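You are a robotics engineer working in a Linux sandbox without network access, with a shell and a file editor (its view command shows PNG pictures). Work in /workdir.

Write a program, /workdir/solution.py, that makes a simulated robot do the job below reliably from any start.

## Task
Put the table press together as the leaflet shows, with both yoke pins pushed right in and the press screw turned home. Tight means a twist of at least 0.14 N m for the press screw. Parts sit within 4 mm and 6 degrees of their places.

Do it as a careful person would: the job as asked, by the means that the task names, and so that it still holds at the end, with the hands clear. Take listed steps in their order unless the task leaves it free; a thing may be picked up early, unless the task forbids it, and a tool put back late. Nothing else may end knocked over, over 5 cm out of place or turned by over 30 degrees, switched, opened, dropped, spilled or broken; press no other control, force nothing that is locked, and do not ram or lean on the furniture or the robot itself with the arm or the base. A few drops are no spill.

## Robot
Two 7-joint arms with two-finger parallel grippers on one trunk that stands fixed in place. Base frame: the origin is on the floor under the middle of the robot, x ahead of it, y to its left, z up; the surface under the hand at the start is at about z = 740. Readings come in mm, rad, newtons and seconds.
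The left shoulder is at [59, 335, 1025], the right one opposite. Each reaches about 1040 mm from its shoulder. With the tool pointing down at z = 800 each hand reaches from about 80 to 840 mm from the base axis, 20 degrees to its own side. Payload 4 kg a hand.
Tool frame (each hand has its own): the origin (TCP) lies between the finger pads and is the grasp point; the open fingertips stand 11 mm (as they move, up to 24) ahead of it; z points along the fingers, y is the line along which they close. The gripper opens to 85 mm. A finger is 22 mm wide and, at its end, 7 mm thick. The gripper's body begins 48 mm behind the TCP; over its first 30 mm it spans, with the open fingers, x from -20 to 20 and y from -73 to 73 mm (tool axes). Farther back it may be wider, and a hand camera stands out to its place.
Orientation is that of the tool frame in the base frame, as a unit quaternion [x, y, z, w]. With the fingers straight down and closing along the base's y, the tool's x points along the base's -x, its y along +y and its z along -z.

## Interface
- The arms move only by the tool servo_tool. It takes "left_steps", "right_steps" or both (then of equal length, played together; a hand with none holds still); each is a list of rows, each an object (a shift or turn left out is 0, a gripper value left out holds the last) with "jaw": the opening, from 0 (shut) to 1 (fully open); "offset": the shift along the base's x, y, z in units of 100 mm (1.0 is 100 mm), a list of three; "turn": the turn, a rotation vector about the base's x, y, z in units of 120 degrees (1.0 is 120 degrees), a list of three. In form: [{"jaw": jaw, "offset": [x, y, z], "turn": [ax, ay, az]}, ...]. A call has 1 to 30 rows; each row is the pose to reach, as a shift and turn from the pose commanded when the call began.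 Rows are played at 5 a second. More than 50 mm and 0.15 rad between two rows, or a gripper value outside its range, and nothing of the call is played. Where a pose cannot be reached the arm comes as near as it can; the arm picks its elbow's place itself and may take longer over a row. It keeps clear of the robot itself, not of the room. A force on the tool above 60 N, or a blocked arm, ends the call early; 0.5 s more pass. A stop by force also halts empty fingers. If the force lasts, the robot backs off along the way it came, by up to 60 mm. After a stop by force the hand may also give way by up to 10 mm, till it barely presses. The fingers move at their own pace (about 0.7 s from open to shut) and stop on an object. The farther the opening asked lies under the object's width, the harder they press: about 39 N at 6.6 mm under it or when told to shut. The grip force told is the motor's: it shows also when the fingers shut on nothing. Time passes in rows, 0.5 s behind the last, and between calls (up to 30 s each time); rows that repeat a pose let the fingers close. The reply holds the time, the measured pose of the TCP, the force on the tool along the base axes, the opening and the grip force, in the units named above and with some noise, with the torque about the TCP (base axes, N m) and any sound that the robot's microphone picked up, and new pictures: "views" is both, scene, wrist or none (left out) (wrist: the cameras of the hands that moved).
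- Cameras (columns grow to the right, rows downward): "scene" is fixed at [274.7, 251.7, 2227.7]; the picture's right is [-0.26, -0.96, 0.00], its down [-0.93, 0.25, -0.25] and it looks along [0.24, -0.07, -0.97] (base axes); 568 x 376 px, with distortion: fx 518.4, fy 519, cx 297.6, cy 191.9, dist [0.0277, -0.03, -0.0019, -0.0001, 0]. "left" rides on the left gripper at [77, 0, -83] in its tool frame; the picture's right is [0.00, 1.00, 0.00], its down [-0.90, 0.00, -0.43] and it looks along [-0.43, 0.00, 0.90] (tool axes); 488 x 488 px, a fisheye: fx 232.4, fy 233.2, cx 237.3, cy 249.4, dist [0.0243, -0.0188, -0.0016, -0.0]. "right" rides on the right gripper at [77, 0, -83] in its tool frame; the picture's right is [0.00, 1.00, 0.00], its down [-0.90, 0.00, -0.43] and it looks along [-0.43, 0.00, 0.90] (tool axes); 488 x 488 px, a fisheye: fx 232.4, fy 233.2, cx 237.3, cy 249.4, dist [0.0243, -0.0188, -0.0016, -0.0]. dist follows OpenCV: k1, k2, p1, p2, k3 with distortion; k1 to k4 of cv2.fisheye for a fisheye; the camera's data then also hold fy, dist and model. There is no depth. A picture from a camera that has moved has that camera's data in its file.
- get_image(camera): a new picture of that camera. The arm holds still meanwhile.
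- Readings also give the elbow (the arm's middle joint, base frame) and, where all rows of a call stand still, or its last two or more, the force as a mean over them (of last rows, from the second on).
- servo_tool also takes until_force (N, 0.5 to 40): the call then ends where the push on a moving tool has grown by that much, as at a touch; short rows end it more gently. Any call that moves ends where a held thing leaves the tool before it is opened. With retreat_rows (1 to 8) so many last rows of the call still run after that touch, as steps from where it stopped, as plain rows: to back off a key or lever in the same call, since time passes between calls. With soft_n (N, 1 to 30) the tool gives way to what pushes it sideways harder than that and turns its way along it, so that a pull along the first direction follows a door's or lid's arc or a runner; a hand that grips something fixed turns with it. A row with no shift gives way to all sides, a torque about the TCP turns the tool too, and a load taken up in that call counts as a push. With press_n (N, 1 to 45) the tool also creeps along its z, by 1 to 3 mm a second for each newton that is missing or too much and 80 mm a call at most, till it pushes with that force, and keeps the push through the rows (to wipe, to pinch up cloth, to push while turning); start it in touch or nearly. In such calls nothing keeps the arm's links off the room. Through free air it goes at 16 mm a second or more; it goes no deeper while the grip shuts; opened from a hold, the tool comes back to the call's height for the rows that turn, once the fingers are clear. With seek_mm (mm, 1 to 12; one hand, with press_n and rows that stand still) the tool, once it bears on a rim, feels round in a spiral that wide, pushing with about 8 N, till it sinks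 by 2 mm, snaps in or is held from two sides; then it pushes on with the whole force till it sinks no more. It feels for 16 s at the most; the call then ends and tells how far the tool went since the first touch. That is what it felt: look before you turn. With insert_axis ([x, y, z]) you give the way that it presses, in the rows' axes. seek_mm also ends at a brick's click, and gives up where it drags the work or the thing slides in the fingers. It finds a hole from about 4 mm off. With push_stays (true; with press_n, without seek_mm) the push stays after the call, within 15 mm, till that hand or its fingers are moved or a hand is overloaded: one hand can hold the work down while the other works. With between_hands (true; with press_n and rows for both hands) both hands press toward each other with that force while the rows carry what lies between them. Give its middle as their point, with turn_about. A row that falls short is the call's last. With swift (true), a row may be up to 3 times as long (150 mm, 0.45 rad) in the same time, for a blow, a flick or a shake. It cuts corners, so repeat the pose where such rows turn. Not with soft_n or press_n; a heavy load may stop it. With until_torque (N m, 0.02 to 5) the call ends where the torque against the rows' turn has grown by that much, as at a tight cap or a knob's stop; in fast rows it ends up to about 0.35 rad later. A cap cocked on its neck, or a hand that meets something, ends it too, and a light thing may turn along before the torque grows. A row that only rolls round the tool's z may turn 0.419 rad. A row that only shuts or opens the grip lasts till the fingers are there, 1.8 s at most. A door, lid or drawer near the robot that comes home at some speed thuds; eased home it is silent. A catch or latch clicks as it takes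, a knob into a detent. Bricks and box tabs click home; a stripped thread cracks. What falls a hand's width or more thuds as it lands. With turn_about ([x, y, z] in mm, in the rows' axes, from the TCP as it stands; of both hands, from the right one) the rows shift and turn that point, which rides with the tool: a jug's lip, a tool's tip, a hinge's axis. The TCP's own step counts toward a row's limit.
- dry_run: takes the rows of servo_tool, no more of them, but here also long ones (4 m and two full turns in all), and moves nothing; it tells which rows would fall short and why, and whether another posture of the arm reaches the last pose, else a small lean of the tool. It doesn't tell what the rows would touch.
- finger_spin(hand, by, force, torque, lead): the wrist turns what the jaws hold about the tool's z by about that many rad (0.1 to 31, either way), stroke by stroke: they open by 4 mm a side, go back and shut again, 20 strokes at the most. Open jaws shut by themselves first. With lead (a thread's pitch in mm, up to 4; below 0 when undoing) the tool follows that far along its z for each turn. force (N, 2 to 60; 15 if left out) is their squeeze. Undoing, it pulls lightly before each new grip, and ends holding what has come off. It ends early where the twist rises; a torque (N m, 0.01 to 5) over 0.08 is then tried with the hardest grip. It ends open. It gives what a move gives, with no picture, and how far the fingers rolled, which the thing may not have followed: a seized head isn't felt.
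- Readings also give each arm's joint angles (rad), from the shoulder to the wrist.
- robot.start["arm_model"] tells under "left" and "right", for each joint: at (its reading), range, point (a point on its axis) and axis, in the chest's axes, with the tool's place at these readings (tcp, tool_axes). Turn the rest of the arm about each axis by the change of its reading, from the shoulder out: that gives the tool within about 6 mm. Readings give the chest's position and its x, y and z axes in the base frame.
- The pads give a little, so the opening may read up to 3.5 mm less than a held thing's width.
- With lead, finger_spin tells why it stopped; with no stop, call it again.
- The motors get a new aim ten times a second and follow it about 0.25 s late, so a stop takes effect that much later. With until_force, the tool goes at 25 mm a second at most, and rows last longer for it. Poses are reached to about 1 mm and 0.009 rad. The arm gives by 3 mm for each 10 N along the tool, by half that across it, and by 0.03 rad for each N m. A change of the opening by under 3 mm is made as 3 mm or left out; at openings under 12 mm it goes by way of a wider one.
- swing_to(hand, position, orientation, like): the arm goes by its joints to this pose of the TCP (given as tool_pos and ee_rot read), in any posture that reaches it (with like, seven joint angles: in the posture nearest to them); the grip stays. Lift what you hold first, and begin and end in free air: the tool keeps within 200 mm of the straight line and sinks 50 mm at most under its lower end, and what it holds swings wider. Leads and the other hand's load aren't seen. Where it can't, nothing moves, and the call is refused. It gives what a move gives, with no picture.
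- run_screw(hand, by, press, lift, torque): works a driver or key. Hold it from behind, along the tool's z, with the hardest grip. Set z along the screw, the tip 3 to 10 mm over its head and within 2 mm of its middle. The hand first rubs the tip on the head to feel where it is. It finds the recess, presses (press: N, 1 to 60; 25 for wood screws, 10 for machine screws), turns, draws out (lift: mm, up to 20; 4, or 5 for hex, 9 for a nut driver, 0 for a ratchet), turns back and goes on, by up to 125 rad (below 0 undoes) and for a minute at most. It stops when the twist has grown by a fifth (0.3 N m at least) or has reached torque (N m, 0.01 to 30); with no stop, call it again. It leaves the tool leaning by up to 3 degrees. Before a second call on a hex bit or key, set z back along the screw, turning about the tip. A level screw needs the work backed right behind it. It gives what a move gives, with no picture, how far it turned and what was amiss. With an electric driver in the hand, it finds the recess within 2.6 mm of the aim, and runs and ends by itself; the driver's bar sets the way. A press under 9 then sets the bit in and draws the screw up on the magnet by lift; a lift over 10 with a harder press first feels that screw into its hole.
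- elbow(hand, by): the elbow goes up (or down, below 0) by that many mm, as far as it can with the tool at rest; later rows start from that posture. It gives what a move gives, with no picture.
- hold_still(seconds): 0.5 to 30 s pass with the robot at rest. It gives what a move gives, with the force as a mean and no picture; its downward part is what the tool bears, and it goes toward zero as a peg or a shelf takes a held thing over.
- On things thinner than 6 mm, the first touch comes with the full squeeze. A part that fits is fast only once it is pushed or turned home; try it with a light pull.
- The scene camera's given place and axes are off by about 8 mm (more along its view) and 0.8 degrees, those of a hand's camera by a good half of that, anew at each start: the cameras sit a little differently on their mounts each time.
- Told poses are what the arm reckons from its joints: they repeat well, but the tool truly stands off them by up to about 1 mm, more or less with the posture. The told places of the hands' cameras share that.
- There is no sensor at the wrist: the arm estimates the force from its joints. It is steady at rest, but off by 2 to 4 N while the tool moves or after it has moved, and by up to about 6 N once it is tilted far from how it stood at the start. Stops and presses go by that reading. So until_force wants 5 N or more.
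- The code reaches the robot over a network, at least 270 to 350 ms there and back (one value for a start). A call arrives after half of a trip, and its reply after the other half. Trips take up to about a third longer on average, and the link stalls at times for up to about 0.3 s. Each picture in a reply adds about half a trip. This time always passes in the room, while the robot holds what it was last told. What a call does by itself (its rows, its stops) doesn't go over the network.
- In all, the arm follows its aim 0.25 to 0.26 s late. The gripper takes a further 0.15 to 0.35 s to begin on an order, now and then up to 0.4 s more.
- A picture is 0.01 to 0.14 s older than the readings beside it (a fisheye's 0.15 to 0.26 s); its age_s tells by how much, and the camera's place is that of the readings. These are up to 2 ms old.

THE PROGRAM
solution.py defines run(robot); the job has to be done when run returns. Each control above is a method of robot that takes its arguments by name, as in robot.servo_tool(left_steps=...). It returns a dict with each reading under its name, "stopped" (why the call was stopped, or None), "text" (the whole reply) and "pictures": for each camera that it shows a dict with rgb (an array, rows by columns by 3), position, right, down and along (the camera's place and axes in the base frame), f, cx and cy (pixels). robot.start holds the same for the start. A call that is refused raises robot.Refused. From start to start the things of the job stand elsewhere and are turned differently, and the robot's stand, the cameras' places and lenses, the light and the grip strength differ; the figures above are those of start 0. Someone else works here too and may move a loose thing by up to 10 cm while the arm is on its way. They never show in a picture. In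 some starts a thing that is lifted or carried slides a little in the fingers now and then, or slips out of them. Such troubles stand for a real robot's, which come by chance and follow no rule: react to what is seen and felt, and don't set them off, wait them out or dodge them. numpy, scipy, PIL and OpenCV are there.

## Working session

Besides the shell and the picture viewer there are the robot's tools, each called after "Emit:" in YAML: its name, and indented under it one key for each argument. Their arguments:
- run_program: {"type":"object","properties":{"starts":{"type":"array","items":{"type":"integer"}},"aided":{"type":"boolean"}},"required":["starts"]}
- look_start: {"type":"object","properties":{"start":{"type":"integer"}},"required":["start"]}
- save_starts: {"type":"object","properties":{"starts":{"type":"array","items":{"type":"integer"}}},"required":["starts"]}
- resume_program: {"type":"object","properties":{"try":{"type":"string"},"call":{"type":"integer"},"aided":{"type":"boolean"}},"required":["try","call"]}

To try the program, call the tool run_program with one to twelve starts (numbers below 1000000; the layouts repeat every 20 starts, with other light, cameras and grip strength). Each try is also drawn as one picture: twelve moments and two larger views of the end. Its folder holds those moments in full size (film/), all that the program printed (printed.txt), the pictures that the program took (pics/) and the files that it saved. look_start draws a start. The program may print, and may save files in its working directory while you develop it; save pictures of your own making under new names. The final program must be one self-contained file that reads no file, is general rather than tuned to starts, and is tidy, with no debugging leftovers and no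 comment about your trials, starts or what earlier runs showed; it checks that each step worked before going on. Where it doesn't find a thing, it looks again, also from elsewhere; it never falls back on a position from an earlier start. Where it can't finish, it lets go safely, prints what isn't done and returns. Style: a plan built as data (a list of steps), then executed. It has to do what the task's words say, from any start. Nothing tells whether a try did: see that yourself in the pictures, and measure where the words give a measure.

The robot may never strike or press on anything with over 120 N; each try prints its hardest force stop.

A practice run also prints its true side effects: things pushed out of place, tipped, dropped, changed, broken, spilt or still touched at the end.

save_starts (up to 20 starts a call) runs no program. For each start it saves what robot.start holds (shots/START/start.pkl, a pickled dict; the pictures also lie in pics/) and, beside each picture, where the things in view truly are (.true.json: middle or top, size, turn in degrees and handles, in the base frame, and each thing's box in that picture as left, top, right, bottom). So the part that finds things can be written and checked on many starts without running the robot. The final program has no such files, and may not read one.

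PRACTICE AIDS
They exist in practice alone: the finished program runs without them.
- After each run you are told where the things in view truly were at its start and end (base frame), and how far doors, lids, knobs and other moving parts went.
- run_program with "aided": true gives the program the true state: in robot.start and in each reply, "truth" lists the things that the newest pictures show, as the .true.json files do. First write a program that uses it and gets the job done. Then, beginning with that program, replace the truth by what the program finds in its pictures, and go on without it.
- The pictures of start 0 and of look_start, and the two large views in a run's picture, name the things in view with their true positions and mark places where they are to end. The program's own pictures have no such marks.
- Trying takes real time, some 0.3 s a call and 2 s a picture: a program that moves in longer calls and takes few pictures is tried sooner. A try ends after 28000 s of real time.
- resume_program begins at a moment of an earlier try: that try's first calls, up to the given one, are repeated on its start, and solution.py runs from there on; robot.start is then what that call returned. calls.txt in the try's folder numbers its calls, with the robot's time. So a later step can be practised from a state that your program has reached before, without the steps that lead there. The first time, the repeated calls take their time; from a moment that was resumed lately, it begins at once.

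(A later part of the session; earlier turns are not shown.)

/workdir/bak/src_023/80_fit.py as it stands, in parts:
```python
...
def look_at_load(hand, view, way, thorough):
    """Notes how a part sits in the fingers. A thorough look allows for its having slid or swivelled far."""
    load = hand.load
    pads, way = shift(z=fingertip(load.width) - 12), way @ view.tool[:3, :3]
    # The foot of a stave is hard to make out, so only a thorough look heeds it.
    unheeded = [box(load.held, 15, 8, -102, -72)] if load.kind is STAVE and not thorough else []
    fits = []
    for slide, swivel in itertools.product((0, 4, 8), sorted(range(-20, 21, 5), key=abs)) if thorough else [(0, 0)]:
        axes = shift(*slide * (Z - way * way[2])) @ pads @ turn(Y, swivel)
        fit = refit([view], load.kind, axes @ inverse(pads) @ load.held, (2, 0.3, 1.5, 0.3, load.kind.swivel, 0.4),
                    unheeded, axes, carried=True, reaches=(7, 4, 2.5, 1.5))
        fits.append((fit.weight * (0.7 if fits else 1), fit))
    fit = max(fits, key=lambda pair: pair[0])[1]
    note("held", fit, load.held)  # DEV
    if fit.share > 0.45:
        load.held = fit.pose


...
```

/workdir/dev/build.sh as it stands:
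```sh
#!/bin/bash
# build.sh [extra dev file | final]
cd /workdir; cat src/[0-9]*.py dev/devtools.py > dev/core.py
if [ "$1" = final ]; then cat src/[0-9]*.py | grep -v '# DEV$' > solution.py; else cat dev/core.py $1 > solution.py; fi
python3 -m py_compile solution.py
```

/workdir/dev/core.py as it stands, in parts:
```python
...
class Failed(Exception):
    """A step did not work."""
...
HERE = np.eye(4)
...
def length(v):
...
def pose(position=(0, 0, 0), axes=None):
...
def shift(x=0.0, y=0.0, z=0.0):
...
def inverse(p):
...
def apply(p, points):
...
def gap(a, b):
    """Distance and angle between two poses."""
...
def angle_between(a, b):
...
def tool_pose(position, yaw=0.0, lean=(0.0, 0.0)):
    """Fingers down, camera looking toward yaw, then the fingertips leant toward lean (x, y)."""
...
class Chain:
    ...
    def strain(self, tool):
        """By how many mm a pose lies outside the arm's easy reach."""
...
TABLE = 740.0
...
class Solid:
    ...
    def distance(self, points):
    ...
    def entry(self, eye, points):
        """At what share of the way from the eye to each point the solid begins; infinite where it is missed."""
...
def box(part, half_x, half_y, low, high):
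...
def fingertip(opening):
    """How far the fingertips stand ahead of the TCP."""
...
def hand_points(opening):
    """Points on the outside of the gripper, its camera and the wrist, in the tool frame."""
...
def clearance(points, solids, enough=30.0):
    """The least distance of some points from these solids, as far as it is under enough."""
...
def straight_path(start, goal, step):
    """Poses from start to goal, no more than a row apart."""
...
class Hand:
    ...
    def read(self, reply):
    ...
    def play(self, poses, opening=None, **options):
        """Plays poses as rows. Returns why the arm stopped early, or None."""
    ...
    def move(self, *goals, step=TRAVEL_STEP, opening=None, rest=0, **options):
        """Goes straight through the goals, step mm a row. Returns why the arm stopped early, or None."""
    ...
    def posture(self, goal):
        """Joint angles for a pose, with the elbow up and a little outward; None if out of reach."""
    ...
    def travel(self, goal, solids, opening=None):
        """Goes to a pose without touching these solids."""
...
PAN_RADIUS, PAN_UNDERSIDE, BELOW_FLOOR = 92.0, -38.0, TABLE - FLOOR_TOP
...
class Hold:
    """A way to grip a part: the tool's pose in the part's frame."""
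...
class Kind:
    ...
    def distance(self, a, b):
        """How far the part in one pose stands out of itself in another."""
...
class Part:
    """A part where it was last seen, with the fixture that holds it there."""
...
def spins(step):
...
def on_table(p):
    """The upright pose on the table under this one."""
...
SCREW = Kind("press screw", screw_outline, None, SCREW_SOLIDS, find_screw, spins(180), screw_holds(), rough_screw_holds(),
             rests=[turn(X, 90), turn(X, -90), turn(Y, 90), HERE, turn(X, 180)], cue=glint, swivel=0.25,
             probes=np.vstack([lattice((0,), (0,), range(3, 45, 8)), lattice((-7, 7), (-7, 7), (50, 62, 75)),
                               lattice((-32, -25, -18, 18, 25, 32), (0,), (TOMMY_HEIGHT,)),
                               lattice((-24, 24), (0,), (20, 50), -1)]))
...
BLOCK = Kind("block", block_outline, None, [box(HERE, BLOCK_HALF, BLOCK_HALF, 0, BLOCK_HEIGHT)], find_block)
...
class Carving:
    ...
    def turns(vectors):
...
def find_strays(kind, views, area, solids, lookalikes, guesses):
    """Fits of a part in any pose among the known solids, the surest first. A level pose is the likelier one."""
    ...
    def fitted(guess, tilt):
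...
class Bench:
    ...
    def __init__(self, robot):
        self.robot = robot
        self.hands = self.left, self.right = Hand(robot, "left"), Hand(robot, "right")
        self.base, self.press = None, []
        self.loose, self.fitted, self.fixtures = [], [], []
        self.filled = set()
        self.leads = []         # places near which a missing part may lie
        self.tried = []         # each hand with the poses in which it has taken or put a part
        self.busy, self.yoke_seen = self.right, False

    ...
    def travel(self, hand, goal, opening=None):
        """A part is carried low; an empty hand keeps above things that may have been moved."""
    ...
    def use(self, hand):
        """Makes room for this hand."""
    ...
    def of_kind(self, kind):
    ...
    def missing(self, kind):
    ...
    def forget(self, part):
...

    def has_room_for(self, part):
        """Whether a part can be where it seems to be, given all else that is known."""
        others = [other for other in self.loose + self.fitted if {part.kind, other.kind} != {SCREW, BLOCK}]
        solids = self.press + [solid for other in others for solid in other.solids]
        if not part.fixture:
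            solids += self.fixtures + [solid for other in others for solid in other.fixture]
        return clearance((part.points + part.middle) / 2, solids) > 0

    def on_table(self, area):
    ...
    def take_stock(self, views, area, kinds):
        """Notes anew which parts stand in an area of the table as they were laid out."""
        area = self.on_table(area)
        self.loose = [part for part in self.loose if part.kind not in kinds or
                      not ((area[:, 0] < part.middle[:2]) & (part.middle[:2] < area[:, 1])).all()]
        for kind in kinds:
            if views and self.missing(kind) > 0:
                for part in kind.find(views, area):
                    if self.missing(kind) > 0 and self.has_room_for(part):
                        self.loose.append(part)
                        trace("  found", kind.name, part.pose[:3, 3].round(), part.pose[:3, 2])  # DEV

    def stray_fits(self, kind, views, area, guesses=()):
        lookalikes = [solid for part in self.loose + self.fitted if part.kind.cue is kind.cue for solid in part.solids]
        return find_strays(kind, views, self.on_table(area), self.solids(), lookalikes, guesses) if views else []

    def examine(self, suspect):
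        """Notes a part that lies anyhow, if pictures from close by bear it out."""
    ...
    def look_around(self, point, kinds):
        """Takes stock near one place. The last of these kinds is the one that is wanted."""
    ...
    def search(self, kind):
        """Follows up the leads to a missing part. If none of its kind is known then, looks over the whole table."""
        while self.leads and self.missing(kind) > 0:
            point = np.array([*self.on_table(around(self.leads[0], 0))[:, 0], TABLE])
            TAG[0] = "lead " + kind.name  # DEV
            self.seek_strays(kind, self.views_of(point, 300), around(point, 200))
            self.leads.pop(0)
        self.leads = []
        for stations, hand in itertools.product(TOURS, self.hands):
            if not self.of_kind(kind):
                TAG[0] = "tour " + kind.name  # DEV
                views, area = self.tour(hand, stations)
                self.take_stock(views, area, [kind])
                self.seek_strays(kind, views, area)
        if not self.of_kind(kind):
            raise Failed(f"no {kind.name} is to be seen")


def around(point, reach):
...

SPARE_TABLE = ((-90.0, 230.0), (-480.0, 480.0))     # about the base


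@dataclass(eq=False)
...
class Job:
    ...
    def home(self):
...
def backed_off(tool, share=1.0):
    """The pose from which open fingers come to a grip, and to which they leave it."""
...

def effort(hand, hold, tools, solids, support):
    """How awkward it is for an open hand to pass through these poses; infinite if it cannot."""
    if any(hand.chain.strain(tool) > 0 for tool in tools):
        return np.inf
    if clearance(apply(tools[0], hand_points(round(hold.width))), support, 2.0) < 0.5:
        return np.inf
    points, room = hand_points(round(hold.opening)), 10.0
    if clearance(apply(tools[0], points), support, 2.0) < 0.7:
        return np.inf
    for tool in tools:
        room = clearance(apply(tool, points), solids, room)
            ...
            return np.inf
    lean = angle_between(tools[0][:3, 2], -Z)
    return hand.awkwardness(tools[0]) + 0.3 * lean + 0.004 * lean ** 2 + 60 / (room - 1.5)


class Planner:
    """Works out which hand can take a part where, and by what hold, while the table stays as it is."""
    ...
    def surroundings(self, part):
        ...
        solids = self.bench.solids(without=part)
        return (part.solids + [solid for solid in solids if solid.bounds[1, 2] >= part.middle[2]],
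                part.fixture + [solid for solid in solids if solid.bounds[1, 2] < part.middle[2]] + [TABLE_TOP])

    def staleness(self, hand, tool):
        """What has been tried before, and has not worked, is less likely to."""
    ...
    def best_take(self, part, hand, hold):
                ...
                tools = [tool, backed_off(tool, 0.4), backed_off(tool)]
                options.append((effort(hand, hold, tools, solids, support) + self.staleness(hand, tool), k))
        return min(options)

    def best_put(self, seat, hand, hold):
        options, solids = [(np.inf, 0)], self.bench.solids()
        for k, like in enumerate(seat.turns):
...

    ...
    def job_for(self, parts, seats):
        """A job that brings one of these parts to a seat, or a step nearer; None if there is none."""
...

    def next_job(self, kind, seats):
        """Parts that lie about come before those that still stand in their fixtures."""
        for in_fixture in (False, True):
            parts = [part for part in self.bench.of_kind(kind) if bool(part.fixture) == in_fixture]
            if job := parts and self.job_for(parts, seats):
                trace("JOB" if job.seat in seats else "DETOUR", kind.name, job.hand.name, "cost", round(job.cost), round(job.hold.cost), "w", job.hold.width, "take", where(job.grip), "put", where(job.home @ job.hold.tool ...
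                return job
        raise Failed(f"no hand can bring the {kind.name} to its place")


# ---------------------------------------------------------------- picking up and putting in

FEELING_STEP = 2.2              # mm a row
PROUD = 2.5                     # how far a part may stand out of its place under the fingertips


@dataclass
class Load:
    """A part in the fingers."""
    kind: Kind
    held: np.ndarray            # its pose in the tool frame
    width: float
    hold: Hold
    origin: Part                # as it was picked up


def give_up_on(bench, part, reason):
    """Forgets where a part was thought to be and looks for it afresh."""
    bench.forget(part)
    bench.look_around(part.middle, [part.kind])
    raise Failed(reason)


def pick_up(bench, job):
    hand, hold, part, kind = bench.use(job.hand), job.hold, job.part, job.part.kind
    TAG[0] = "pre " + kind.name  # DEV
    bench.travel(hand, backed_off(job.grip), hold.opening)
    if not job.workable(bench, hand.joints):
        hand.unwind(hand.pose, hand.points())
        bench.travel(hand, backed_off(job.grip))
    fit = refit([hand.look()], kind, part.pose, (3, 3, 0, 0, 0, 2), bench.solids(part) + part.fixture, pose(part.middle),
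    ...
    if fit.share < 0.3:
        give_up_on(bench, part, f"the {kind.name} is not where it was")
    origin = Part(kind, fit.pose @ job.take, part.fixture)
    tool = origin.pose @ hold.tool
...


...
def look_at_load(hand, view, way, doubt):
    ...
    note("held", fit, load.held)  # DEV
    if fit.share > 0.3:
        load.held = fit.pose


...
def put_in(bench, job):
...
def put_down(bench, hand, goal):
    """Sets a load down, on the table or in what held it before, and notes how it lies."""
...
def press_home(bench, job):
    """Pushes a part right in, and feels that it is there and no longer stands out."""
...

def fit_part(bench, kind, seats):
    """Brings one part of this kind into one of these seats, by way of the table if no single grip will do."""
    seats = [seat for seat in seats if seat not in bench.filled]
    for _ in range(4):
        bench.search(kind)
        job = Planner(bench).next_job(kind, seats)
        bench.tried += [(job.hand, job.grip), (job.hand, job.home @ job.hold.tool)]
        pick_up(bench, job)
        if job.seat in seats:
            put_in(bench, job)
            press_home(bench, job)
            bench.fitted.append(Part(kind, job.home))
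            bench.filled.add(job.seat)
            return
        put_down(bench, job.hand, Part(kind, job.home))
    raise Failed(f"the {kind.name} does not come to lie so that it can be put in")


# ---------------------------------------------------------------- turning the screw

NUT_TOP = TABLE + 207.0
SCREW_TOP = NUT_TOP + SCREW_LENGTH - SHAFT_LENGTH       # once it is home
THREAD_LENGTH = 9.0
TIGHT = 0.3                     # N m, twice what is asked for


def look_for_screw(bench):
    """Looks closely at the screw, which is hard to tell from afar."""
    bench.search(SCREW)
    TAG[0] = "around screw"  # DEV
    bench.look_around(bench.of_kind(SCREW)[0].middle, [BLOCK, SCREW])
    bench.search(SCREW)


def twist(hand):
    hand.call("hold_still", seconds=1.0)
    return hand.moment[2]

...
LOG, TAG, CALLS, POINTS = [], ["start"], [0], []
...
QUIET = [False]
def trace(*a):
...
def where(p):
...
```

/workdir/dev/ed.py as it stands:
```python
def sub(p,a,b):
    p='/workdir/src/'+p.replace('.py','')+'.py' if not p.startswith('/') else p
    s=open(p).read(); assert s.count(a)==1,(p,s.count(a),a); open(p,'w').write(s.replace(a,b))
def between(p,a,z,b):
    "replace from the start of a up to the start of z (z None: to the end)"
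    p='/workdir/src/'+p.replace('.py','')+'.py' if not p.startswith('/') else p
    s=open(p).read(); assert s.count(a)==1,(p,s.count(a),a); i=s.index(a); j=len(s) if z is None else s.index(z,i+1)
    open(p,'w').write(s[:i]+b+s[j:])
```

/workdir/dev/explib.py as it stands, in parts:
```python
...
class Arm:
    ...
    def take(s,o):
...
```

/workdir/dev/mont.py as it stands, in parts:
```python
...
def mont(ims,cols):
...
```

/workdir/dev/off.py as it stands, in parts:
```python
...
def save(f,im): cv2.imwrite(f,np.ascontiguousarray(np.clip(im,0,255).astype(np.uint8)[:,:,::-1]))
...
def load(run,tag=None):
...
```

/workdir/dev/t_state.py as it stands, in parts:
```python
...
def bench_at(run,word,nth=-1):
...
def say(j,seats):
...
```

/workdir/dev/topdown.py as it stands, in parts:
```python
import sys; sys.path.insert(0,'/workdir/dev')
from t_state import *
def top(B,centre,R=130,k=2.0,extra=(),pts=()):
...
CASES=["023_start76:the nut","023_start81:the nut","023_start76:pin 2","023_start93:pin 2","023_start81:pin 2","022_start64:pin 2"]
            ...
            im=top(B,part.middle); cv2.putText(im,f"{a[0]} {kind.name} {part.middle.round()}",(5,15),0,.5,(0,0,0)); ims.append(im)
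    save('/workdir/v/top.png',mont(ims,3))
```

```bash
cd /workdir && cat > /tmp/e.py <<'EOF'
import sys; sys.path.insert(0,'/workdir/dev')
from ed import *
sub('80_fit','''    if fit.share > 0.3:
        load.held''','''    if fit.share > 0.45:
        load.held''')
# ---- block memory
between('85_screw','def look_for_screw','def twist','''def look_for_screw(bench):
    """Looks closely at the screw, which is hard to tell from afar."""
    bench.search(SCREW)
    TAG[0] = "around screw"  # DEV
    screw = bench.of_kind(SCREW)[0]
    bench.look_around(screw.middle, [BLOCK, SCREW] if bench.missing(BLOCK) or screw.pose[2, 2] > 0.9 else [SCREW])
    bench.search(SCREW)


''')
# ---- phantoms
sub('70_bench','''        self.tried = [] ''','''        self.phantoms = []      # what looked like parts, but could not be felt
        self.tried = [] ''')
sub('70_bench','''    def has_room_for(self, part):''','''    def is_phantom(self, kind, place):
        return any(part.kind is kind and kind.distance(part.pose, place) < 5 for part in self.phantoms)

    def has_room_for(self, part):''')
sub('70_bench','if self.missing(kind) > 0 and self.has_room_for(part):','if self.missing(kind) > 0 and self.has_room_for(part) and not self.is_phantom(kind, part.pose):')
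sub('70_bench','''        return find_strays(kind, views, self.on_table(area), self.solids(), lookalikes, guesses) if views else []''',
'''        fits = find_strays(kind, views, self.on_table(area), self.solids(), lookalikes, guesses) if views else []
        return [fit for fit in fits if not self.is_phantom(kind, fit.pose)]''')
sub('70_bench','''            raise Failed(f"no {kind.name} is to be seen")''','''            self.leads, self.phantoms = [part.middle for part in self.phantoms if part.kind is kind], []
            raise Failed(f"no {kind.name} is to be seen")''')
# ---- shut hand against neighbours
between('75_jobs','def effort','    lean = angle','''def effort(hand, hold, tools, solids, support, own=()):
    """How awkward it is for an open hand to pass through these poses, and to shut in the first; infinite if it cannot."""
    if any(hand.chain.strain(tool) > 0 for tool in tools):
        return np.inf
    points, room = hand_points(round(hold.opening)), 10.0
    if clearance(apply(tools[0], points), support, 2.0) < 0.7:
        return np.inf
    for tool in tools:
        room = clearance(apply(tool, points), [*own, *solids], room)
        if room < 2.5:
            return np.inf
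    if clearance(apply(tools[0], hand_points(round(hold.width))), support + solids, 2.0) < 0.5:
        return np.inf
''')
sub('75_jobs','''        return (part.solids + [solid for solid in solids if''','''        return ([solid for solid in solids if''')
sub('75_jobs','effort(hand, hold, tools, solids, support) + self','effort(hand, hold, tools, solids, support, part.solids) + self')
between('75_jobs','    def next_job',None,'''    def next_job(self, kind, seats):
        """Parts that lie about come before those that still stand in their fixtures. None if no part can be taken."""
        for in_fixture in (False, True):
            parts = [part for part in self.bench.of_kind(kind) if bool(part.fixture) == in_fixture]
            if job := parts and self.job_for(parts, seats):
                trace("JOB" if job.seat in seats else "DETOUR", kind.name, job.hand.name, "cost", round(job.cost), round(job.hold.cost), "w", job.hold.width, "take", where(job.grip), "put", where(job.home @ job.hold.tool))  # DEV
                return job
        return None

    def job_in_place(self, kind, seats):
        """The job of pushing home a part that has fallen into a seat; None if there is no such part."""
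        for part, seat in itertools.product(self.bench.of_kind(kind), seats):
            places = [seat.out(self.bench.base, out) @ self.bench.base @ seat.home @ like
                      for out in np.arange(0, min(seat.depth, 20), 3) for like in seat.turns]
            if min(kind.distance(place, part.pose) for place in places) < 5:
                (cost, k), hand, hold = min(((self.put(seat, *way, part), *way) for way in
                                             itertools.product(self.bench.hands, kind.holds)), key=lambda way: way[0])
                if cost < np.inf:
                    return Job(part, seat, hand, hold, HERE, seat.turns[k], cost)
        return None

    def ways_out(self, part):
        """Level shifts that draw a part away from what stands by it, the best first."""
        solids = [solid for solid in self.bench.solids(part) if solid.distance(part.points).min() < 80] + [TABLE_EDGE]

        def room(way):
            return np.min([solid.distance(part.points + way) for solid in solids], axis=0)

        least, ways = min(0.0, room(0).min()) - 1.5, []
        for spin in spins(10):
            for way in np.outer(range(5, 50, 5), spin[:3, 0]):
                if room(way).min() < least:
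                    break
                # Round parts follow the finger best along their length.
                ways.append((room(way).clip(None, 30).mean() + 8 * abs(spin[:3, 0] @ part.pose[:3, 2]), way))
        return [way for _, way in sorted(ways, key=lambda pair: -pair[0]) if length(way) > 18]

    def drag_for(self, part):
        """A hand, its pose with the shut fingertips on a part, and the shift that frees the part; None if there is none."""
        top, (solids, support) = part.points[:, 2].max(), self.around(part)
        spots = [apply(solid.pose, share * solid.half[2] * Z) for solid in part.solids for share in (0, -0.5, 0.5)]
        spots = [(*spot[:2], part.points[np.linalg.norm((part.points - spot)[:, :2], axis=1) < 14, 2].max(initial=0))
                 for spot in spots]
        leans = [(0, 0), *(angle * spin[:2, 0] for spin in spins(60) for angle in (15, 30))]
        touches = []
        for hand, spot, yaw, lean, aside in itertools.product(
                self.bench.hands, [spot for spot in spots if spot[2] > top - 3], range(0, 360, 15), leans, (0, -4, 4)):
            tool = tool_pose(spot, yaw, lean) @ shift(0, aside, -fingertip(0))
            cost = effort(hand, SHUT, [tool, backed_off(tool)], solids, support) + 2 * abs(aside) + self.staleness(hand, tool)
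            if cost < np.inf:
                touches.append((cost, hand, tool))
        touches.sort(key=lambda touch: touch[0])
        for way, (_, hand, tool) in itertools.product(self.ways_out(part), touches[:80]):
            end = shift(*way) @ tool
            if effort(hand, SHUT, [end, backed_off(end), shift(*way / 2) @ tool], solids, support) < np.inf and \\
                    hand.posture(tool) is not None:
                return hand, tool, way
        return None
''')
sub('75_jobs','''    def best_put(self, seat, hand, hold):
        options, solids = [(np.inf, 0)], self.bench.solids()''','''    def best_put(self, seat, hand, hold, without=None):
        options, solids = [(np.inf, 0)], self.bench.solids(without)''')
sub('75_jobs','''# about the base
''','''# about the base
SHUT = Hold(HERE, 0.0, 0.0, play=0.0)
''')
sub('75_jobs','''        solids = [solid for solid in self.bench.solids(part) if solid.distance(part.points).min() < 80] + [TABLE_EDGE]
''','''        brink = box(self.bench.base @ shift(x=-1150), 1000, 2000, BELOW_FLOOR, 0)
        solids = [solid for solid in self.bench.solids(part) if solid.distance(part.points).min() < 80] + [brink]
''')
between('80_fit','def give_up_on','def pick_up','''def give_up_on(bench, part, reason, felt_for=True):
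    """Forgets where a part was thought to be and looks for it afresh."""
    bench.forget(part)
    bench.phantoms += [part] if felt_for else []
    bench.look_around(part.middle, [part.kind])
    raise Failed(reason)


def drag_out(bench, part):
    """Lays the shut fingertips on a part that they cannot get around, and draws it into the open."""
    plan = Planner(bench).drag_for(part)
    if not plan:
        give_up_on(bench, part, f"no hand can get at the {part.kind.name}")
    hand, touch, way = plan
    trace("DRAG", part.kind.name, hand.name, where(touch), way)  # DEV
    bench.tried.append((hand, touch))
    bench.travel(bench.use(hand), backed_off(touch), 0)
    felt = hand.move(backed_off(touch, 0.3), touch, shift(z=-6) @ touch, step=FEELING_STEP, until_force=5)
    felt = felt and gap(hand.pose, touch)[0] < 8
    trace("  touch", felt, hand.at - touch[:3, 3])  # DEV
    if felt:
        hand.play(straight_path(hand.pose, shift(*way) @ hand.pose, 3), press_n=7)
    hand.move(backed_off(hand.pose), step=12)
    if not felt:
        give_up_on(bench, part, f"the {part.kind.name} is not felt where it was seen")
    bench.forget(part)
    if not bench.examine(Part(part.kind, shift(*way) @ part.pose)):
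        bench.leads.append(part.middle)


''')
sub('80_fit','is not where it was")\n    origin','is not where it was", felt_for=False)\n    origin')
between('80_fit','def fit_part',None,'''def fit_part(bench, kind, seats):
    """Brings one part of this kind into one of these seats, by way of the table if no single grip will do."""
    seats = [seat for seat in seats if seat not in bench.filled]
    for _ in range(5):
        bench.search(kind)
        planner = Planner(bench)
        if job := planner.job_in_place(kind, seats):
            trace("IN PLACE", kind.name)  # DEV
            bench.travel(bench.use(job.hand), backed_off(job.hover @ job.hold.tool), 0)
            bench.forget(job.part)
        elif job := planner.next_job(kind, seats):
            bench.tried += [(job.hand, job.grip), (job.hand, job.home @ job.hold.tool)]
            pick_up(bench, job)
            if job.seat not in seats:
                put_down(bench, job.hand, Part(kind, job.home))
                continue
            put_in(bench, job)
        else:
            drag_out(bench, bench.of_kind(kind)[0])
            continue
        press_home(bench, job)
        bench.fitted.append(Part(kind, job.home))
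        bench.filled.add(job.seat)
        return
    raise Failed(f"the {kind.name} does not come to lie so that it can be put in")
''')
EOF
python3 /tmp/e.py && dev/build.sh && cat > dev/t_drag.py <<'EOF'
import sys; sys.path.insert(0,'/workdir/dev')
from topdown import *
QUIET[0]=True; ims=[]
for a in sys.argv[1:] or CASES:
    a=a.split(':'); B,kind,seats=bench_at(a[0],a[1],*map(int,a[2:]))
    for part in B.of_kind(kind):
        t=time.time(); P=Planner(B); d=P.drag_for(part); t=time.time()-t
        if not d: print(a,'NO DRAG',len(P.ways_out(part)),f'{t:.0f}s'); ims.append(top(B,part.middle)); continue
        hand,tool,way=d; new=Part(kind,shift(*way)@part.pose); B.loose[B.loose.index(part)]=new
        print(a,hand.name,where(tool),way,f'{t:.0f}s',say(Planner(B).job_for([new],seats),seats),flush=True)
        H=apply(tool,hand_points(0)); ims.append(top(B,part.middle,extra=part.solids,pts=[H[H[:,2]<TABLE+55]]))
save('/workdir/v/top.png',mont(ims,3))
EOF
OMP_NUM_THREADS=1 timeout 570 python3 dev/t_drag.py
```

```text
['023_start76', 'the nut'] right [ 732. -248.  789.] yaw 105 lean [-0.  0.] [ -0. -45.   0.] 3s direct r c118 h32 w26 [ 729. -307.  767.] yaw 77 lean [ 2. 10.] -> [475. 115. 974.] yaw -165 lean [77. 21.]
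['023_start81', 'the nut'] left [ 512. -205.  790.] yaw 105 lean [-0.  0.] [-12.86  15.32   0.  ] 9s direct r c141 h50 w26 [ 513. -195.  770.] yaw -33 lean [ 19. -25.] -> [472. 165. 981.] yaw -165 lean [58. 16.]
['023_start76', 'pin 2'] left [ 412. -107.  784.] yaw 105 lean [-0.  0.] [-38.97  22.5    0.  ] 4s direct r c60 h6 w16 [379. -86. 768.] yaw -57 lean [ 10. -11.] -> [449. 238. 803.] yaw 2 lean [ 20. -10.]
['023_start93', 'pin 2'] left [304. -61. 783.] yaw -165 lean [-0. -0.] [-40.   0.   0.] 8s NONE
['023_start81', 'pin 2'] right [404. 248. 789.] yaw -75 lean [15. -0.] [-35.   0.   0.] 8s direct l c94 h0 w16 [383. 253. 776.] yaw 10 lean [  2. -10.] -> [457. 292. 803.] yaw -1 lean [ -0. -20.]
['022_start64', 'pin 2'] left [425. 320. 777.] yaw 0 lean [  8. -13.] [-30.31 -17.5    0.  ] 9s NONE
```

View /workdir/v/top.png

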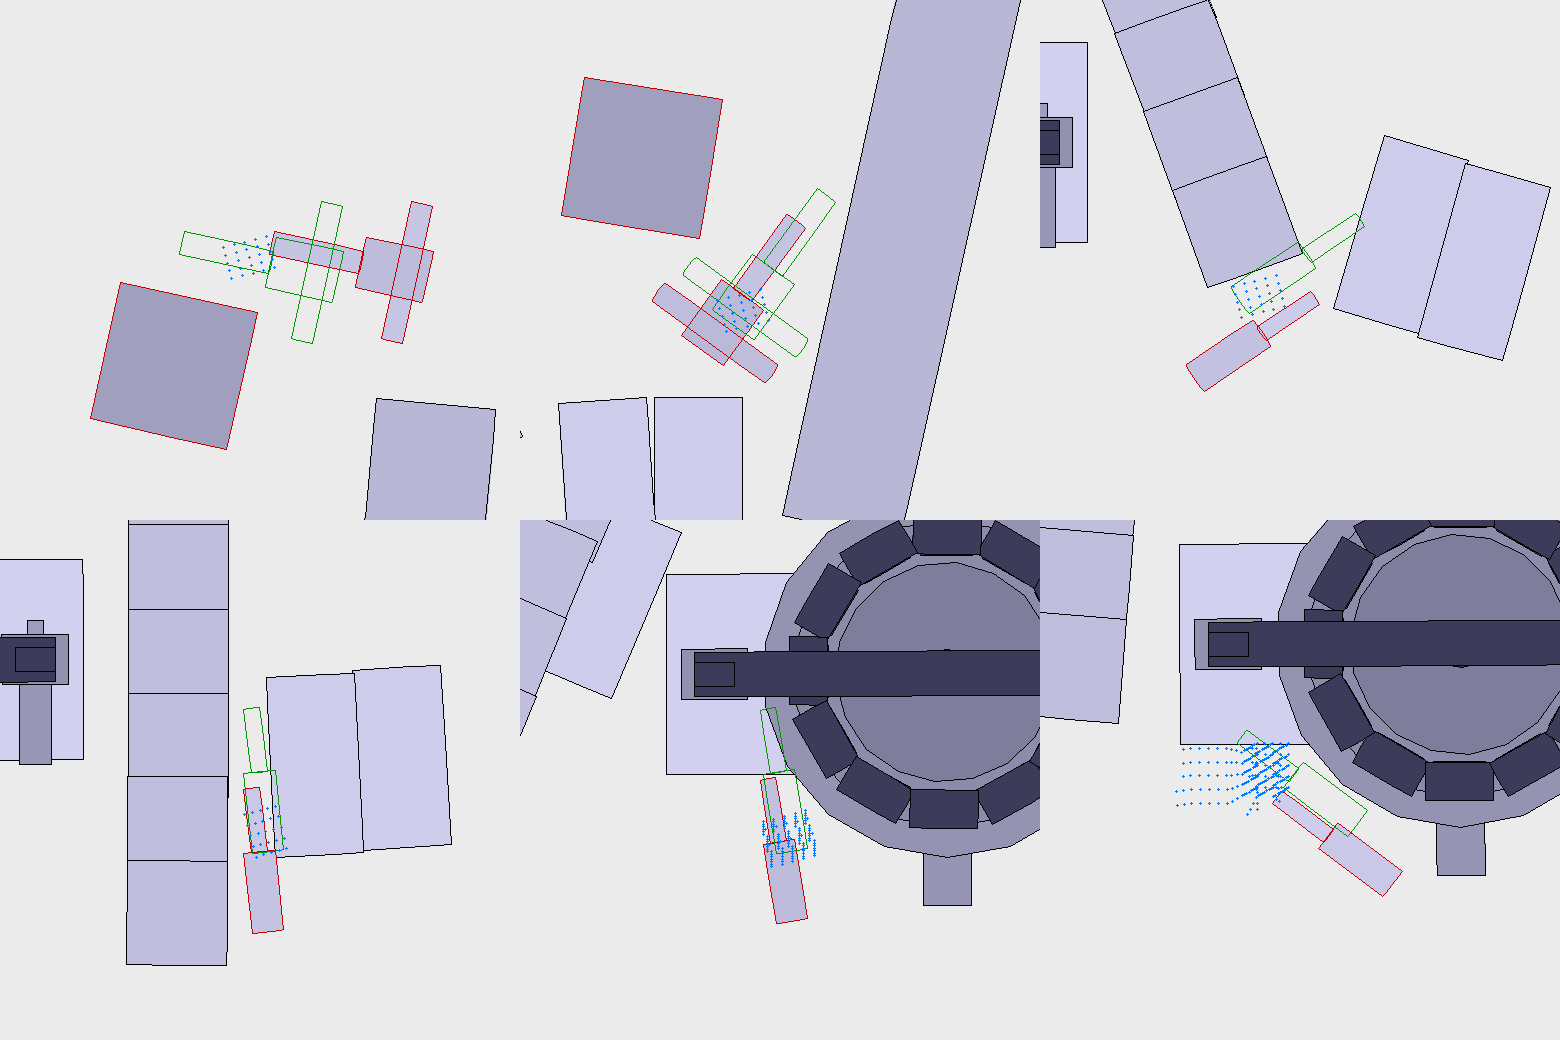

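```bash
cd /workdir && cat > /tmp/e.py <<'EOF'
import sys; sys.path.insert(0,'/workdir/dev')
from ed import *
between('75_jobs','        top, (solids, support) = part.points','        leans = ','''        solids, support = self.around(part)
        spots = [crest(solid, share) for solid in part.solids for share in (0, -0.5, 0.5)]
        spots = [spot for spot in spots if spot[2] > max(other[2] for other in spots) - 3]
''')
sub('75_jobs','''itertools.product(
                self.bench.hands, [spot for spot in spots if spot[2] > top - 3], range(0, 360, 15), leans, (0, -4, 4)):''','''itertools.product(self.bench.hands, spots, range(0, 360, 15), leans, (0, -4, 4)):''')
sub('75_jobs','''def effort(''','''def crest(solid, share):
    """The top of a solid over a point of its axis."""
    point = apply(solid.pose, share * solid.half[2] * Z)
    return point + 500 * (1 - solid.entry(point + 500 * Z, point[None])[0]) * Z


def effort(''')
EOF
python3 /tmp/e.py && dev/build.sh && cat > /tmp/a.py <<'EOF'
import sys; sys.path.insert(0,'/workdir/dev')
from t_state import *
from collections import Counter
for run,way in (("023_start93",(-40,0,0)),("022_start64",(-30,-17,2)),("022_start64",(0,0,2))):
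    B,kind,seats=bench_at(run,"pin 2"); part=B.of_kind(kind)[0]; new=Part(kind,shift(*way)@part.pose); B.loose[B.loose.index(part)]=new; P=Planner(B)
    print(run,new.pose[:3,3],new.pose[:3,2],new.points[:,2].min())
    solids,support=P.around(new)
    for h in B.hands:
        print(h.name,Counter((o.width,P.take(new,h,o)[0]<np.inf) for o in kind.holds+kind.rough_holds))
    for o in kind.rough_holds[-12:]:
        best=[]
        for like in kind.alike:
            t=new.pose@like@o.tool
            if angle_between(t[:3,2],-Z)<56:
                H=apply(t,hand_points(round(o.opening)))
                best.append((round(min(clearance(H,solids,9)-2.5,clearance(H,new.solids,9)-2.5,clearance(H,support,9)-.7),1),round(clearance(H,solids,9),1),round(clearance(H,new.solids,9),1),round(clearance(H,support,9),1),[h.chain.strain(t) for h in B.hands],where(t)))
        print('  ',max(best))
EOF
OMP_NUM_THREADS=1 python3 /tmp/a.py | cut -c1-200
```

```text
023_start93 [294.2  -57.36 750.7 ] [ 0.99  0.11 -0.  ] 742.8210564777701
left Counter({(16.0, False): 148, (72.0, False): 12, (8.0, False): 10})
right Counter({(16.0, False): 148, (72.0, False): 12, (8.0, False): 10})
   (-3.2, -0.7, 6.0, 3.9, [0.0, 27.041294086463665], '[291. -62. 759.] yaw 96 lean [-3. 30.]')
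   (-2.9, -0.4, 6.0, 8.3, [0.0, 6.4719589878183115], '[291. -62. 762.] yaw 96 lean [-2. 20.]')
   (-3.2, -0.7, 6.0, 3.9, [0.0, 27.041294086463665], '[291. -62. 759.] yaw -84 lean [-3. 30.]')
   (-2.9, -0.4, 6.0, 8.3, [0.0, 6.4719589878183115], '[291. -62. 762.] yaw -84 lean [-2. 20.]')
   (-1.0, 1.5, 6.0, 7.9, [0.0, 0.0], '[291. -61. 762.] yaw 96 lean [  2. -20.]')
   (-0.2, 2.3, 6.0, 9.0, [0.0, 0.0], '[291. -63. 764.] yaw 96 lean [  1. -10.]')
   (-1.0, 1.5, 6.0, 7.9, [0.0, 0.0], '[291. -61. 762.] yaw -84 lean [  2. -20.]')
   (-0.2, 2.3, 6.0, 9.0, [0.0, 0.0], '[291. -63. 764.] yaw -84 lean [  1. -10.]')
   (-4.2, -1.7, 6.0, -2.3, [0.0, 32.94435107072843], '[291. -60. 762.] yaw 96 lean [-6. 50.]')
   (-3.1, -0.6, 6.0, 9.0, [0.0, 36.136487668334155], '[291. -60. 765.] yaw 96 lean [-4. 40.]')
   (-3.0, -0.5, 6.0, 6.7, [0.0, 32.94435107072843], '[291. -60. 762.] yaw -84 lean [-6. 50.]')
   (-1.1, 1.4, 6.0, 8.6, [0.0, 33.431548270769724], '[291. -63. 764.] yaw -84 lean [-6. 50.]')
022_start64 [393.2  287.18 748.37] [0.6 0.8 0. ] 740.4910964102041
left Counter({(16.0, False): 148, (72.0, False): 12, (8.0, False): 10})
right Counter({(16.0, False): 148, (72.0, False): 12, (8.0, False): 10})
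   (-0.6, 9.0, 6.0, 0.1, [113.46425162651704, 46.26274472789959], '[386. 288. 756.] yaw 143 lean [ 32. -24.]')
   (1.7, 9.0, 6.0, 2.4, [114.74373451738728, 47.17125335485977], '[384. 289. 758.] yaw 143 lean [ 32. -24.]')
   (2.5, 9.0, 6.0, 3.2, [54.56540340403771, 10.117097989877152], '[388. 286. 757.] yaw -37 lean [ 16. -12.]')
   (3.5, 9.0, 6.0, 6.0, [55.047276674200106, 10.516051933141853], '[387. 287. 760.] yaw -37 lean [ 16. -12.]')
   (2.2, 4.7, 6.0, 4.6, [111.60860625309817, 43.65476855497329], '[390. 284. 760.] yaw 143 lean [ 32. -24.]')
   (3.5, 6.6, 6.0, 6.3, [118.95099808380135, 62.16013241940004], '[387. 287. 762.] yaw 143 lean [ 40. -30.]')
   (2.2, 4.7, 6.0, 4.6, [111.60860625309817, 43.65476855497329], '[390. 284. 760.] yaw -37 lean [ 32. -24.]')
   (2.2, 4.7, 6.0, 7.6, [87.75408297588868, 24.57501585585328], '[391. 284. 763.] yaw -37 lean [ 24. -18.]')
   (-2.7, 1.1, 6.0, -2.0, [94.51845444095181, 28.359135867687996], '[382. 290. 753.] yaw 143 lean [ 24. -18.]')
   (-0.4, 2.1, 6.0, 0.6, [95.47244515107073, 28.897101553927087], '[381. 291. 756.] yaw 143 lean [ 24. -18.]')
   (3.0, 6.3, 6.0, 3.7, [16.52974150521777, 0.0], '[384. 289. 756.] yaw -37 lean [ 8. -6.]')
   (3.5, 6.3, 6.0, 6.7, [16.557762181847636, 0.0], '[384. 289. 759.] yaw -37 lean [ 8. -6.]')
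022_start64 [423.2  304.18 748.37] [0.6 0.8 0. ] 740.4910964102041
left Counter({(16.0, False): 148, (72.0, False): 12, (8.0, False): 10})
right Counter({(16.0, False): 148, (72.0, False): 12, (8.0, False): 10})
   (-5.7, -3.2, 6.0, -1.0, [84.8646491012147, 86.13025013583467], '[415. 305. 754.] yaw 143 lean [ 40. -30.]')
   (-5.5, -3.0, 6.0, 2.4, [80.72217994151148, 68.52172411950153], '[414. 306. 758.] yaw 143 lean [ 32. -24.]')
   (-6.2, -3.7, 6.0, 0.1, [79.51942048657708, 67.88192010466321], '[416. 305. 756.] yaw -37 lean [ 32. -24.]')
   (-5.5, -3.0, 6.0, 6.0, [23.528895578448328, 36.93516422745233], '[417. 304. 760.] yaw -37 lean [ 16. -12.]')
   (-6.8, -4.3, 6.0, 4.3, [85.24010451479211, 83.79321778663564], '[419. 303. 760.] yaw 143 lean [ 40. -30.]')
   (-4.6, -2.1, 6.0, 6.9, [78.80666408263875, 66.3385545623895], '[419. 303. 762.] yaw 143 lean [ 32. -24.]')
   (-5.9, -3.4, 6.0, 5.6, [18.126540388552257, 34.92563882031368], '[424. 299. 760.] yaw -37 lean [ 16. -12.]')
   (-3.7, -1.2, 6.0, 8.4, [18.596332949791076, 35.29240137736019], '[423. 300. 762.] yaw -37 lean [ 16. -12.]')
   (-5.3, -2.8, 6.0, -4.4, [81.21710199851756, 70.12343374325872], '[412. 308. 751.] yaw 143 lean [ 32. -24.]')
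   (-6.5, -4.0, 6.0, -2.1, [82.42924625548798, 70.7614056190356], '[410. 309. 753.] yaw 143 lean [ 32. -24.]')
   (-5.3, -2.8, 6.0, -4.4, [81.21710199851756, 70.12343374325872], '[412. 308. 751.] yaw -37 lean [ 32. -24.]')
   (-4.6, -2.1, 6.0, 6.7, [0.0, 26.30188629847646], '[414. 306. 759.] yaw -37 lean [ 8. -6.]')
```

```bash
cd /workdir && python3 - <<'EOF'
s=open('dev/t_drag.py').read()
i=s.index("        t=time.time(); P=Planner(B)"); j=s.index("save(")
s=s[:i]+'''      for n in range(3):
        t=time.time(); P=Planner(B); d=P.drag_for(part); t=time.time()-t
        if not d: print(a,'NO DRAG',len(P.ways_out(part)),f'{t:.0f}s'); break
        hand,tool,way=d; new=Part(kind,shift(*way)@part.pose); B.loose[B.loose.index(part)]=new; j=Planner(B).job_for([new],seats)
        print(a,hand.name,where(tool),way,f'{t:.0f}s',say(j,seats),flush=True)
        H=apply(tool,hand_points(0)); ims.append(top(B,part.middle,extra=part.solids,pts=[H[H[:,2]<TABLE+55]])); part=new
        if j: break
'''+s[j:]
open('dev/t_drag.py','w').write(s)
EOF
OMP_NUM_THREADS=1 timeout 570 python3 dev/t_drag.py
cat > /tmp/a.py <<'EOF'
import sys; sys.path.insert(0,'/workdir/dev')
from t_state import *
for run in ("023_start83","023_start91"):
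    B,kind,seats=bench_at(run,"pressing plate"); t=time.time(); print([(inverse(B.base)@p.pose)[:3,3] for p in B.of_kind(kind)]); j=Planner(B).job_in_place(kind,seats); print(j and (j.hand.name,where(j.home@j.hold.tool)),time.time()-t)
for w in ("stave 1 ","hoop","pin 1","the nut"):
    B,kind,seats=bench_at("022_start65",w,0); t=time.time(); print(w,Planner(B).job_in_place(kind,seats),time.time()-t)
EOF
OMP_NUM_THREADS=1 python3 /tmp/a.py
```

```text
['023_start76', 'the nut'] right [ 726. -275.  789.] yaw 105 lean [-0.  0.] [ -0. -45.   0.] 1s direct r c118 h32 w26 [ 729. -307.  767.] yaw 77 lean [ 2. 10.] -> [475. 115. 974.] yaw -165 lean [77. 21.]
['023_start81', 'the nut'] left [ 512. -205.  790.] yaw 105 lean [-0.  0.] [-12.86  15.32   0.  ] 4s direct r c141 h50 w26 [ 513. -195.  770.] yaw -33 lean [ 19. -25.] -> [472. 165. 981.] yaw -165 lean [58. 16.]
['023_start76', 'pin 2'] left [ 412. -107.  783.] yaw 105 lean [-0.  0.] [-38.97  22.5    0.  ] 4s direct r c60 h6 w16 [379. -86. 768.] yaw -57 lean [ 10. -11.] -> [449. 238. 803.] yaw 2 lean [ 20. -10.]
['023_start93', 'pin 2'] left [304. -61. 783.] yaw -165 lean [-0. -0.] [-40.   0.   0.] 6s NONE
['023_start93', 'pin 2'] left [264. -61. 783.] yaw -0 lean [0. 0.] [19.7   3.47  0.  ] 6s NONE
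['023_start93', 'pin 2'] left [284. -57. 783.] yaw -0 lean [0. 0.] [-19.7   -3.47   0.  ] 5s NONE
['023_start81', 'pin 2'] right [404. 248. 789.] yaw -75 lean [15. -0.] [-35.   0.   0.] 7s direct l c94 h0 w16 [383. 253. 776.] yaw 10 lean [  2. -10.] -> [457. 292. 803.] yaw -1 lean [ -0. -20.]
['022_start64', 'pin 2'] left [415. 305. 777.] yaw -15 lean [  8. -13.] [-18.79  -6.84   0.  ] 7s NONE
['022_start64', 'pin 2'] right [392. 289. 778.] yaw -75 lean [15. -0.] [-15.32 -12.86   0.  ] 6s NONE
['022_start64', 'pin 2'] right [377. 276. 778.] yaw -60 lean [15. -0.] [ 6.84 18.79  0.  ] 5s NONE
[array([ 3.64, -4.89, 88.55])]
None 0.018292665481567383
[array([ 2.18,  4.47, 89.37])]
None 0.018273115158081055
stave 1  None 0.09160351753234863
hoop None 0.053015708923339844
pin 1 None 0.1001741886138916
the nut None 0.029998064041137695
```

```bash
cd /workdir && cat > /tmp/a.py <<'EOF'
import sys; sys.path.insert(0,'/workdir/dev')
from t_state import *
from collections import Counter
QUIET[0]=True
for run,way in (("022_start64",(-19,-7,2)),("022_start64",(-34,-20,2)),("022_start64",(-34,-20,0)),("022_start64",(-45,0,2))):
    B,kind,seats=bench_at(run,"pin 2"); part=B.of_kind(kind)[0]; new=Part(kind,shift(*way)@part.pose); B.loose[B.loose.index(part)]=new; P=Planner(B)
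    print(run,new.pose[:3,3],new.pose[:3,2],new.points[:,2].min(), say(P.job_for([new],seats),seats))
    solids,support=P.around(new)
    for h in B.hands:
        print(h.name,Counter((o.width,P.take(new,h,o)[0]<np.inf) for o in kind.holds+kind.rough_holds))
    for o in [o for o in kind.rough_holds if o.width==16 and o.cost in (6,12+6,12+6+3.6)]:
        best=[]
        for like in kind.alike:
            t=new.pose@like@o.tool
            if angle_between(t[:3,2],-Z)<56:
                H=apply(t,hand_points(round(o.opening)))
                k=int(np.argmin([clearance(H,[s],9) for s in solids]))
                best.append((round(min(clearance(H,solids,9)-2.5,clearance(H,new.solids,9)-2.5,clearance(H,support,9)-.7,*[-h.chain.strain(t) for h in B.hands[:1]]),1),round(clearance(H,solids,9),1),solids[k].half,round(clearance(H,support,9),1),[round(h.chain.strain(t)) for h in B.hands],where(t)))
        print('  ',max(best))
EOF
OMP_NUM_THREADS=1 python3 /tmp/a.py | cut -c1-200
```

```text
022_start64 [404.2  297.18 748.37] [0.6 0.8 0. ] 740.4910964102041 detour l c199 h34 w16 [396. 300. 773.] yaw 51 lean [  8. -22.] -> [668. 270. 774.] yaw 135 lean [ 8. -9.]
left Counter({(16.0, False): 147, (72.0, False): 12, (8.0, False): 10, (16.0, True): 1})
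right Counter({(16.0, False): 148, (72.0, False): 12, (8.0, False): 10})
   (-14.7, -12.2, (92.0, 92.0, 15.5), 3.6, [0, 0], '[381. 266. 769.] yaw 53 lean [ 7. 10.]')
   (-13.3, -10.8, (92.0, 92.0, 15.5), 5.8, [0, 0], '[384. 270. 770.] yaw 53 lean [0. 0.]')
   (-10.2, -7.7, (92.0, 92.0, 15.5), 0.1, [0, 49], '[384. 276. 769.] yaw 52 lean [  1. -16.]')
   (-10.3, -5.4, (13.0, 5.5, 50.0), 2.3, [10, 0], '[388. 282. 769.] yaw 53 lean [ 8. -6.]')
022_start64 [389.2  284.18 748.37] [0.6 0.8 0. ] 740.4910964102041 NONE
left Counter({(16.0, False): 148, (72.0, False): 12, (8.0, False): 10})
right Counter({(16.0, False): 148, (72.0, False): 12, (8.0, False): 10})
   (-13.2, -10.7, (16, 12, 17.5), 3.6, [0, 0], '[366. 253. 769.] yaw 53 lean [ 7. 10.]')
   (-12.3, -9.8, (92.0, 92.0, 15.5), 5.8, [0, 0], '[369. 257. 770.] yaw 53 lean [0. 0.]')
   (-9.0, -6.5, (92.0, 92.0, 15.5), 0.1, [0, 31], '[369. 263. 769.] yaw 52 lean [  1. -16.]')
   (-12.8, -10.3, (92.0, 92.0, 15.5), 5.8, [0, 0], '[376. 267. 770.] yaw 53 lean [0. 0.]')
022_start64 [389.2  284.18 746.37] [0.6 0.8 0. ] 738.4910964102041 NONE
left Counter({(16.0, False): 148, (72.0, False): 12, (8.0, False): 10})
right Counter({(16.0, False): 148, (72.0, False): 12, (8.0, False): 10})
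   (-14.3, -11.8, (16, 12, 17.5), 1.6, [0, 0], '[366. 253. 767.] yaw 53 lean [ 7. 10.]')
   (-14.3, -11.8, (92.0, 92.0, 15.5), 3.8, [0, 0], '[369. 257. 768.] yaw 53 lean [0. 0.]')
   (-11.0, -8.5, (92.0, 92.0, 15.5), -1.9, [0, 31], '[369. 263. 767.] yaw 52 lean [  1. -16.]')
   (-14.7, -12.2, (92.0, 92.0, 15.5), 3.8, [0, 0], '[376. 267. 768.] yaw 53 lean [0. 0.]')
022_start64 [378.2  304.18 748.37] [0.6 0.8 0. ] 740.4910964102041 detour l c149 h16 w16 [365. 293. 772.] yaw 52 lean [  1. -16.] -> [678. 260. 772.] yaw 135 lean [ 8. -9.]
left Counter({(16.0, False): 137, (16.0, True): 11, (72.0, False): 10, (8.0, False): 9, (72.0, True): 2, (8.0, True): 1})
right Counter({(16.0, False): 137, (72.0, False): 12, (16.0, True): 11, (8.0, False): 10})
   (-11.0, -8.5, (16, 12, 17.5), 0.1, [0, 0], '[358. 271. 769.] yaw 52 lean [-1. 16.]')
   (-1.7, 0.8, (92.0, 92.0, 15.5), 5.8, [0, 0], '[358. 277. 770.] yaw 53 lean [0. 0.]')
   (-0.7, 8.1, (92.0, 92.0, 15.5), 0.1, [1, 45], '[358. 283. 769.] yaw 52 lean [  1. -16.]')
   (-3.6, -1.1, (92.0, 92.0, 15.5), 5.8, [0, 0], '[365. 287. 770.] yaw 53 lean [0. 0.]')
```

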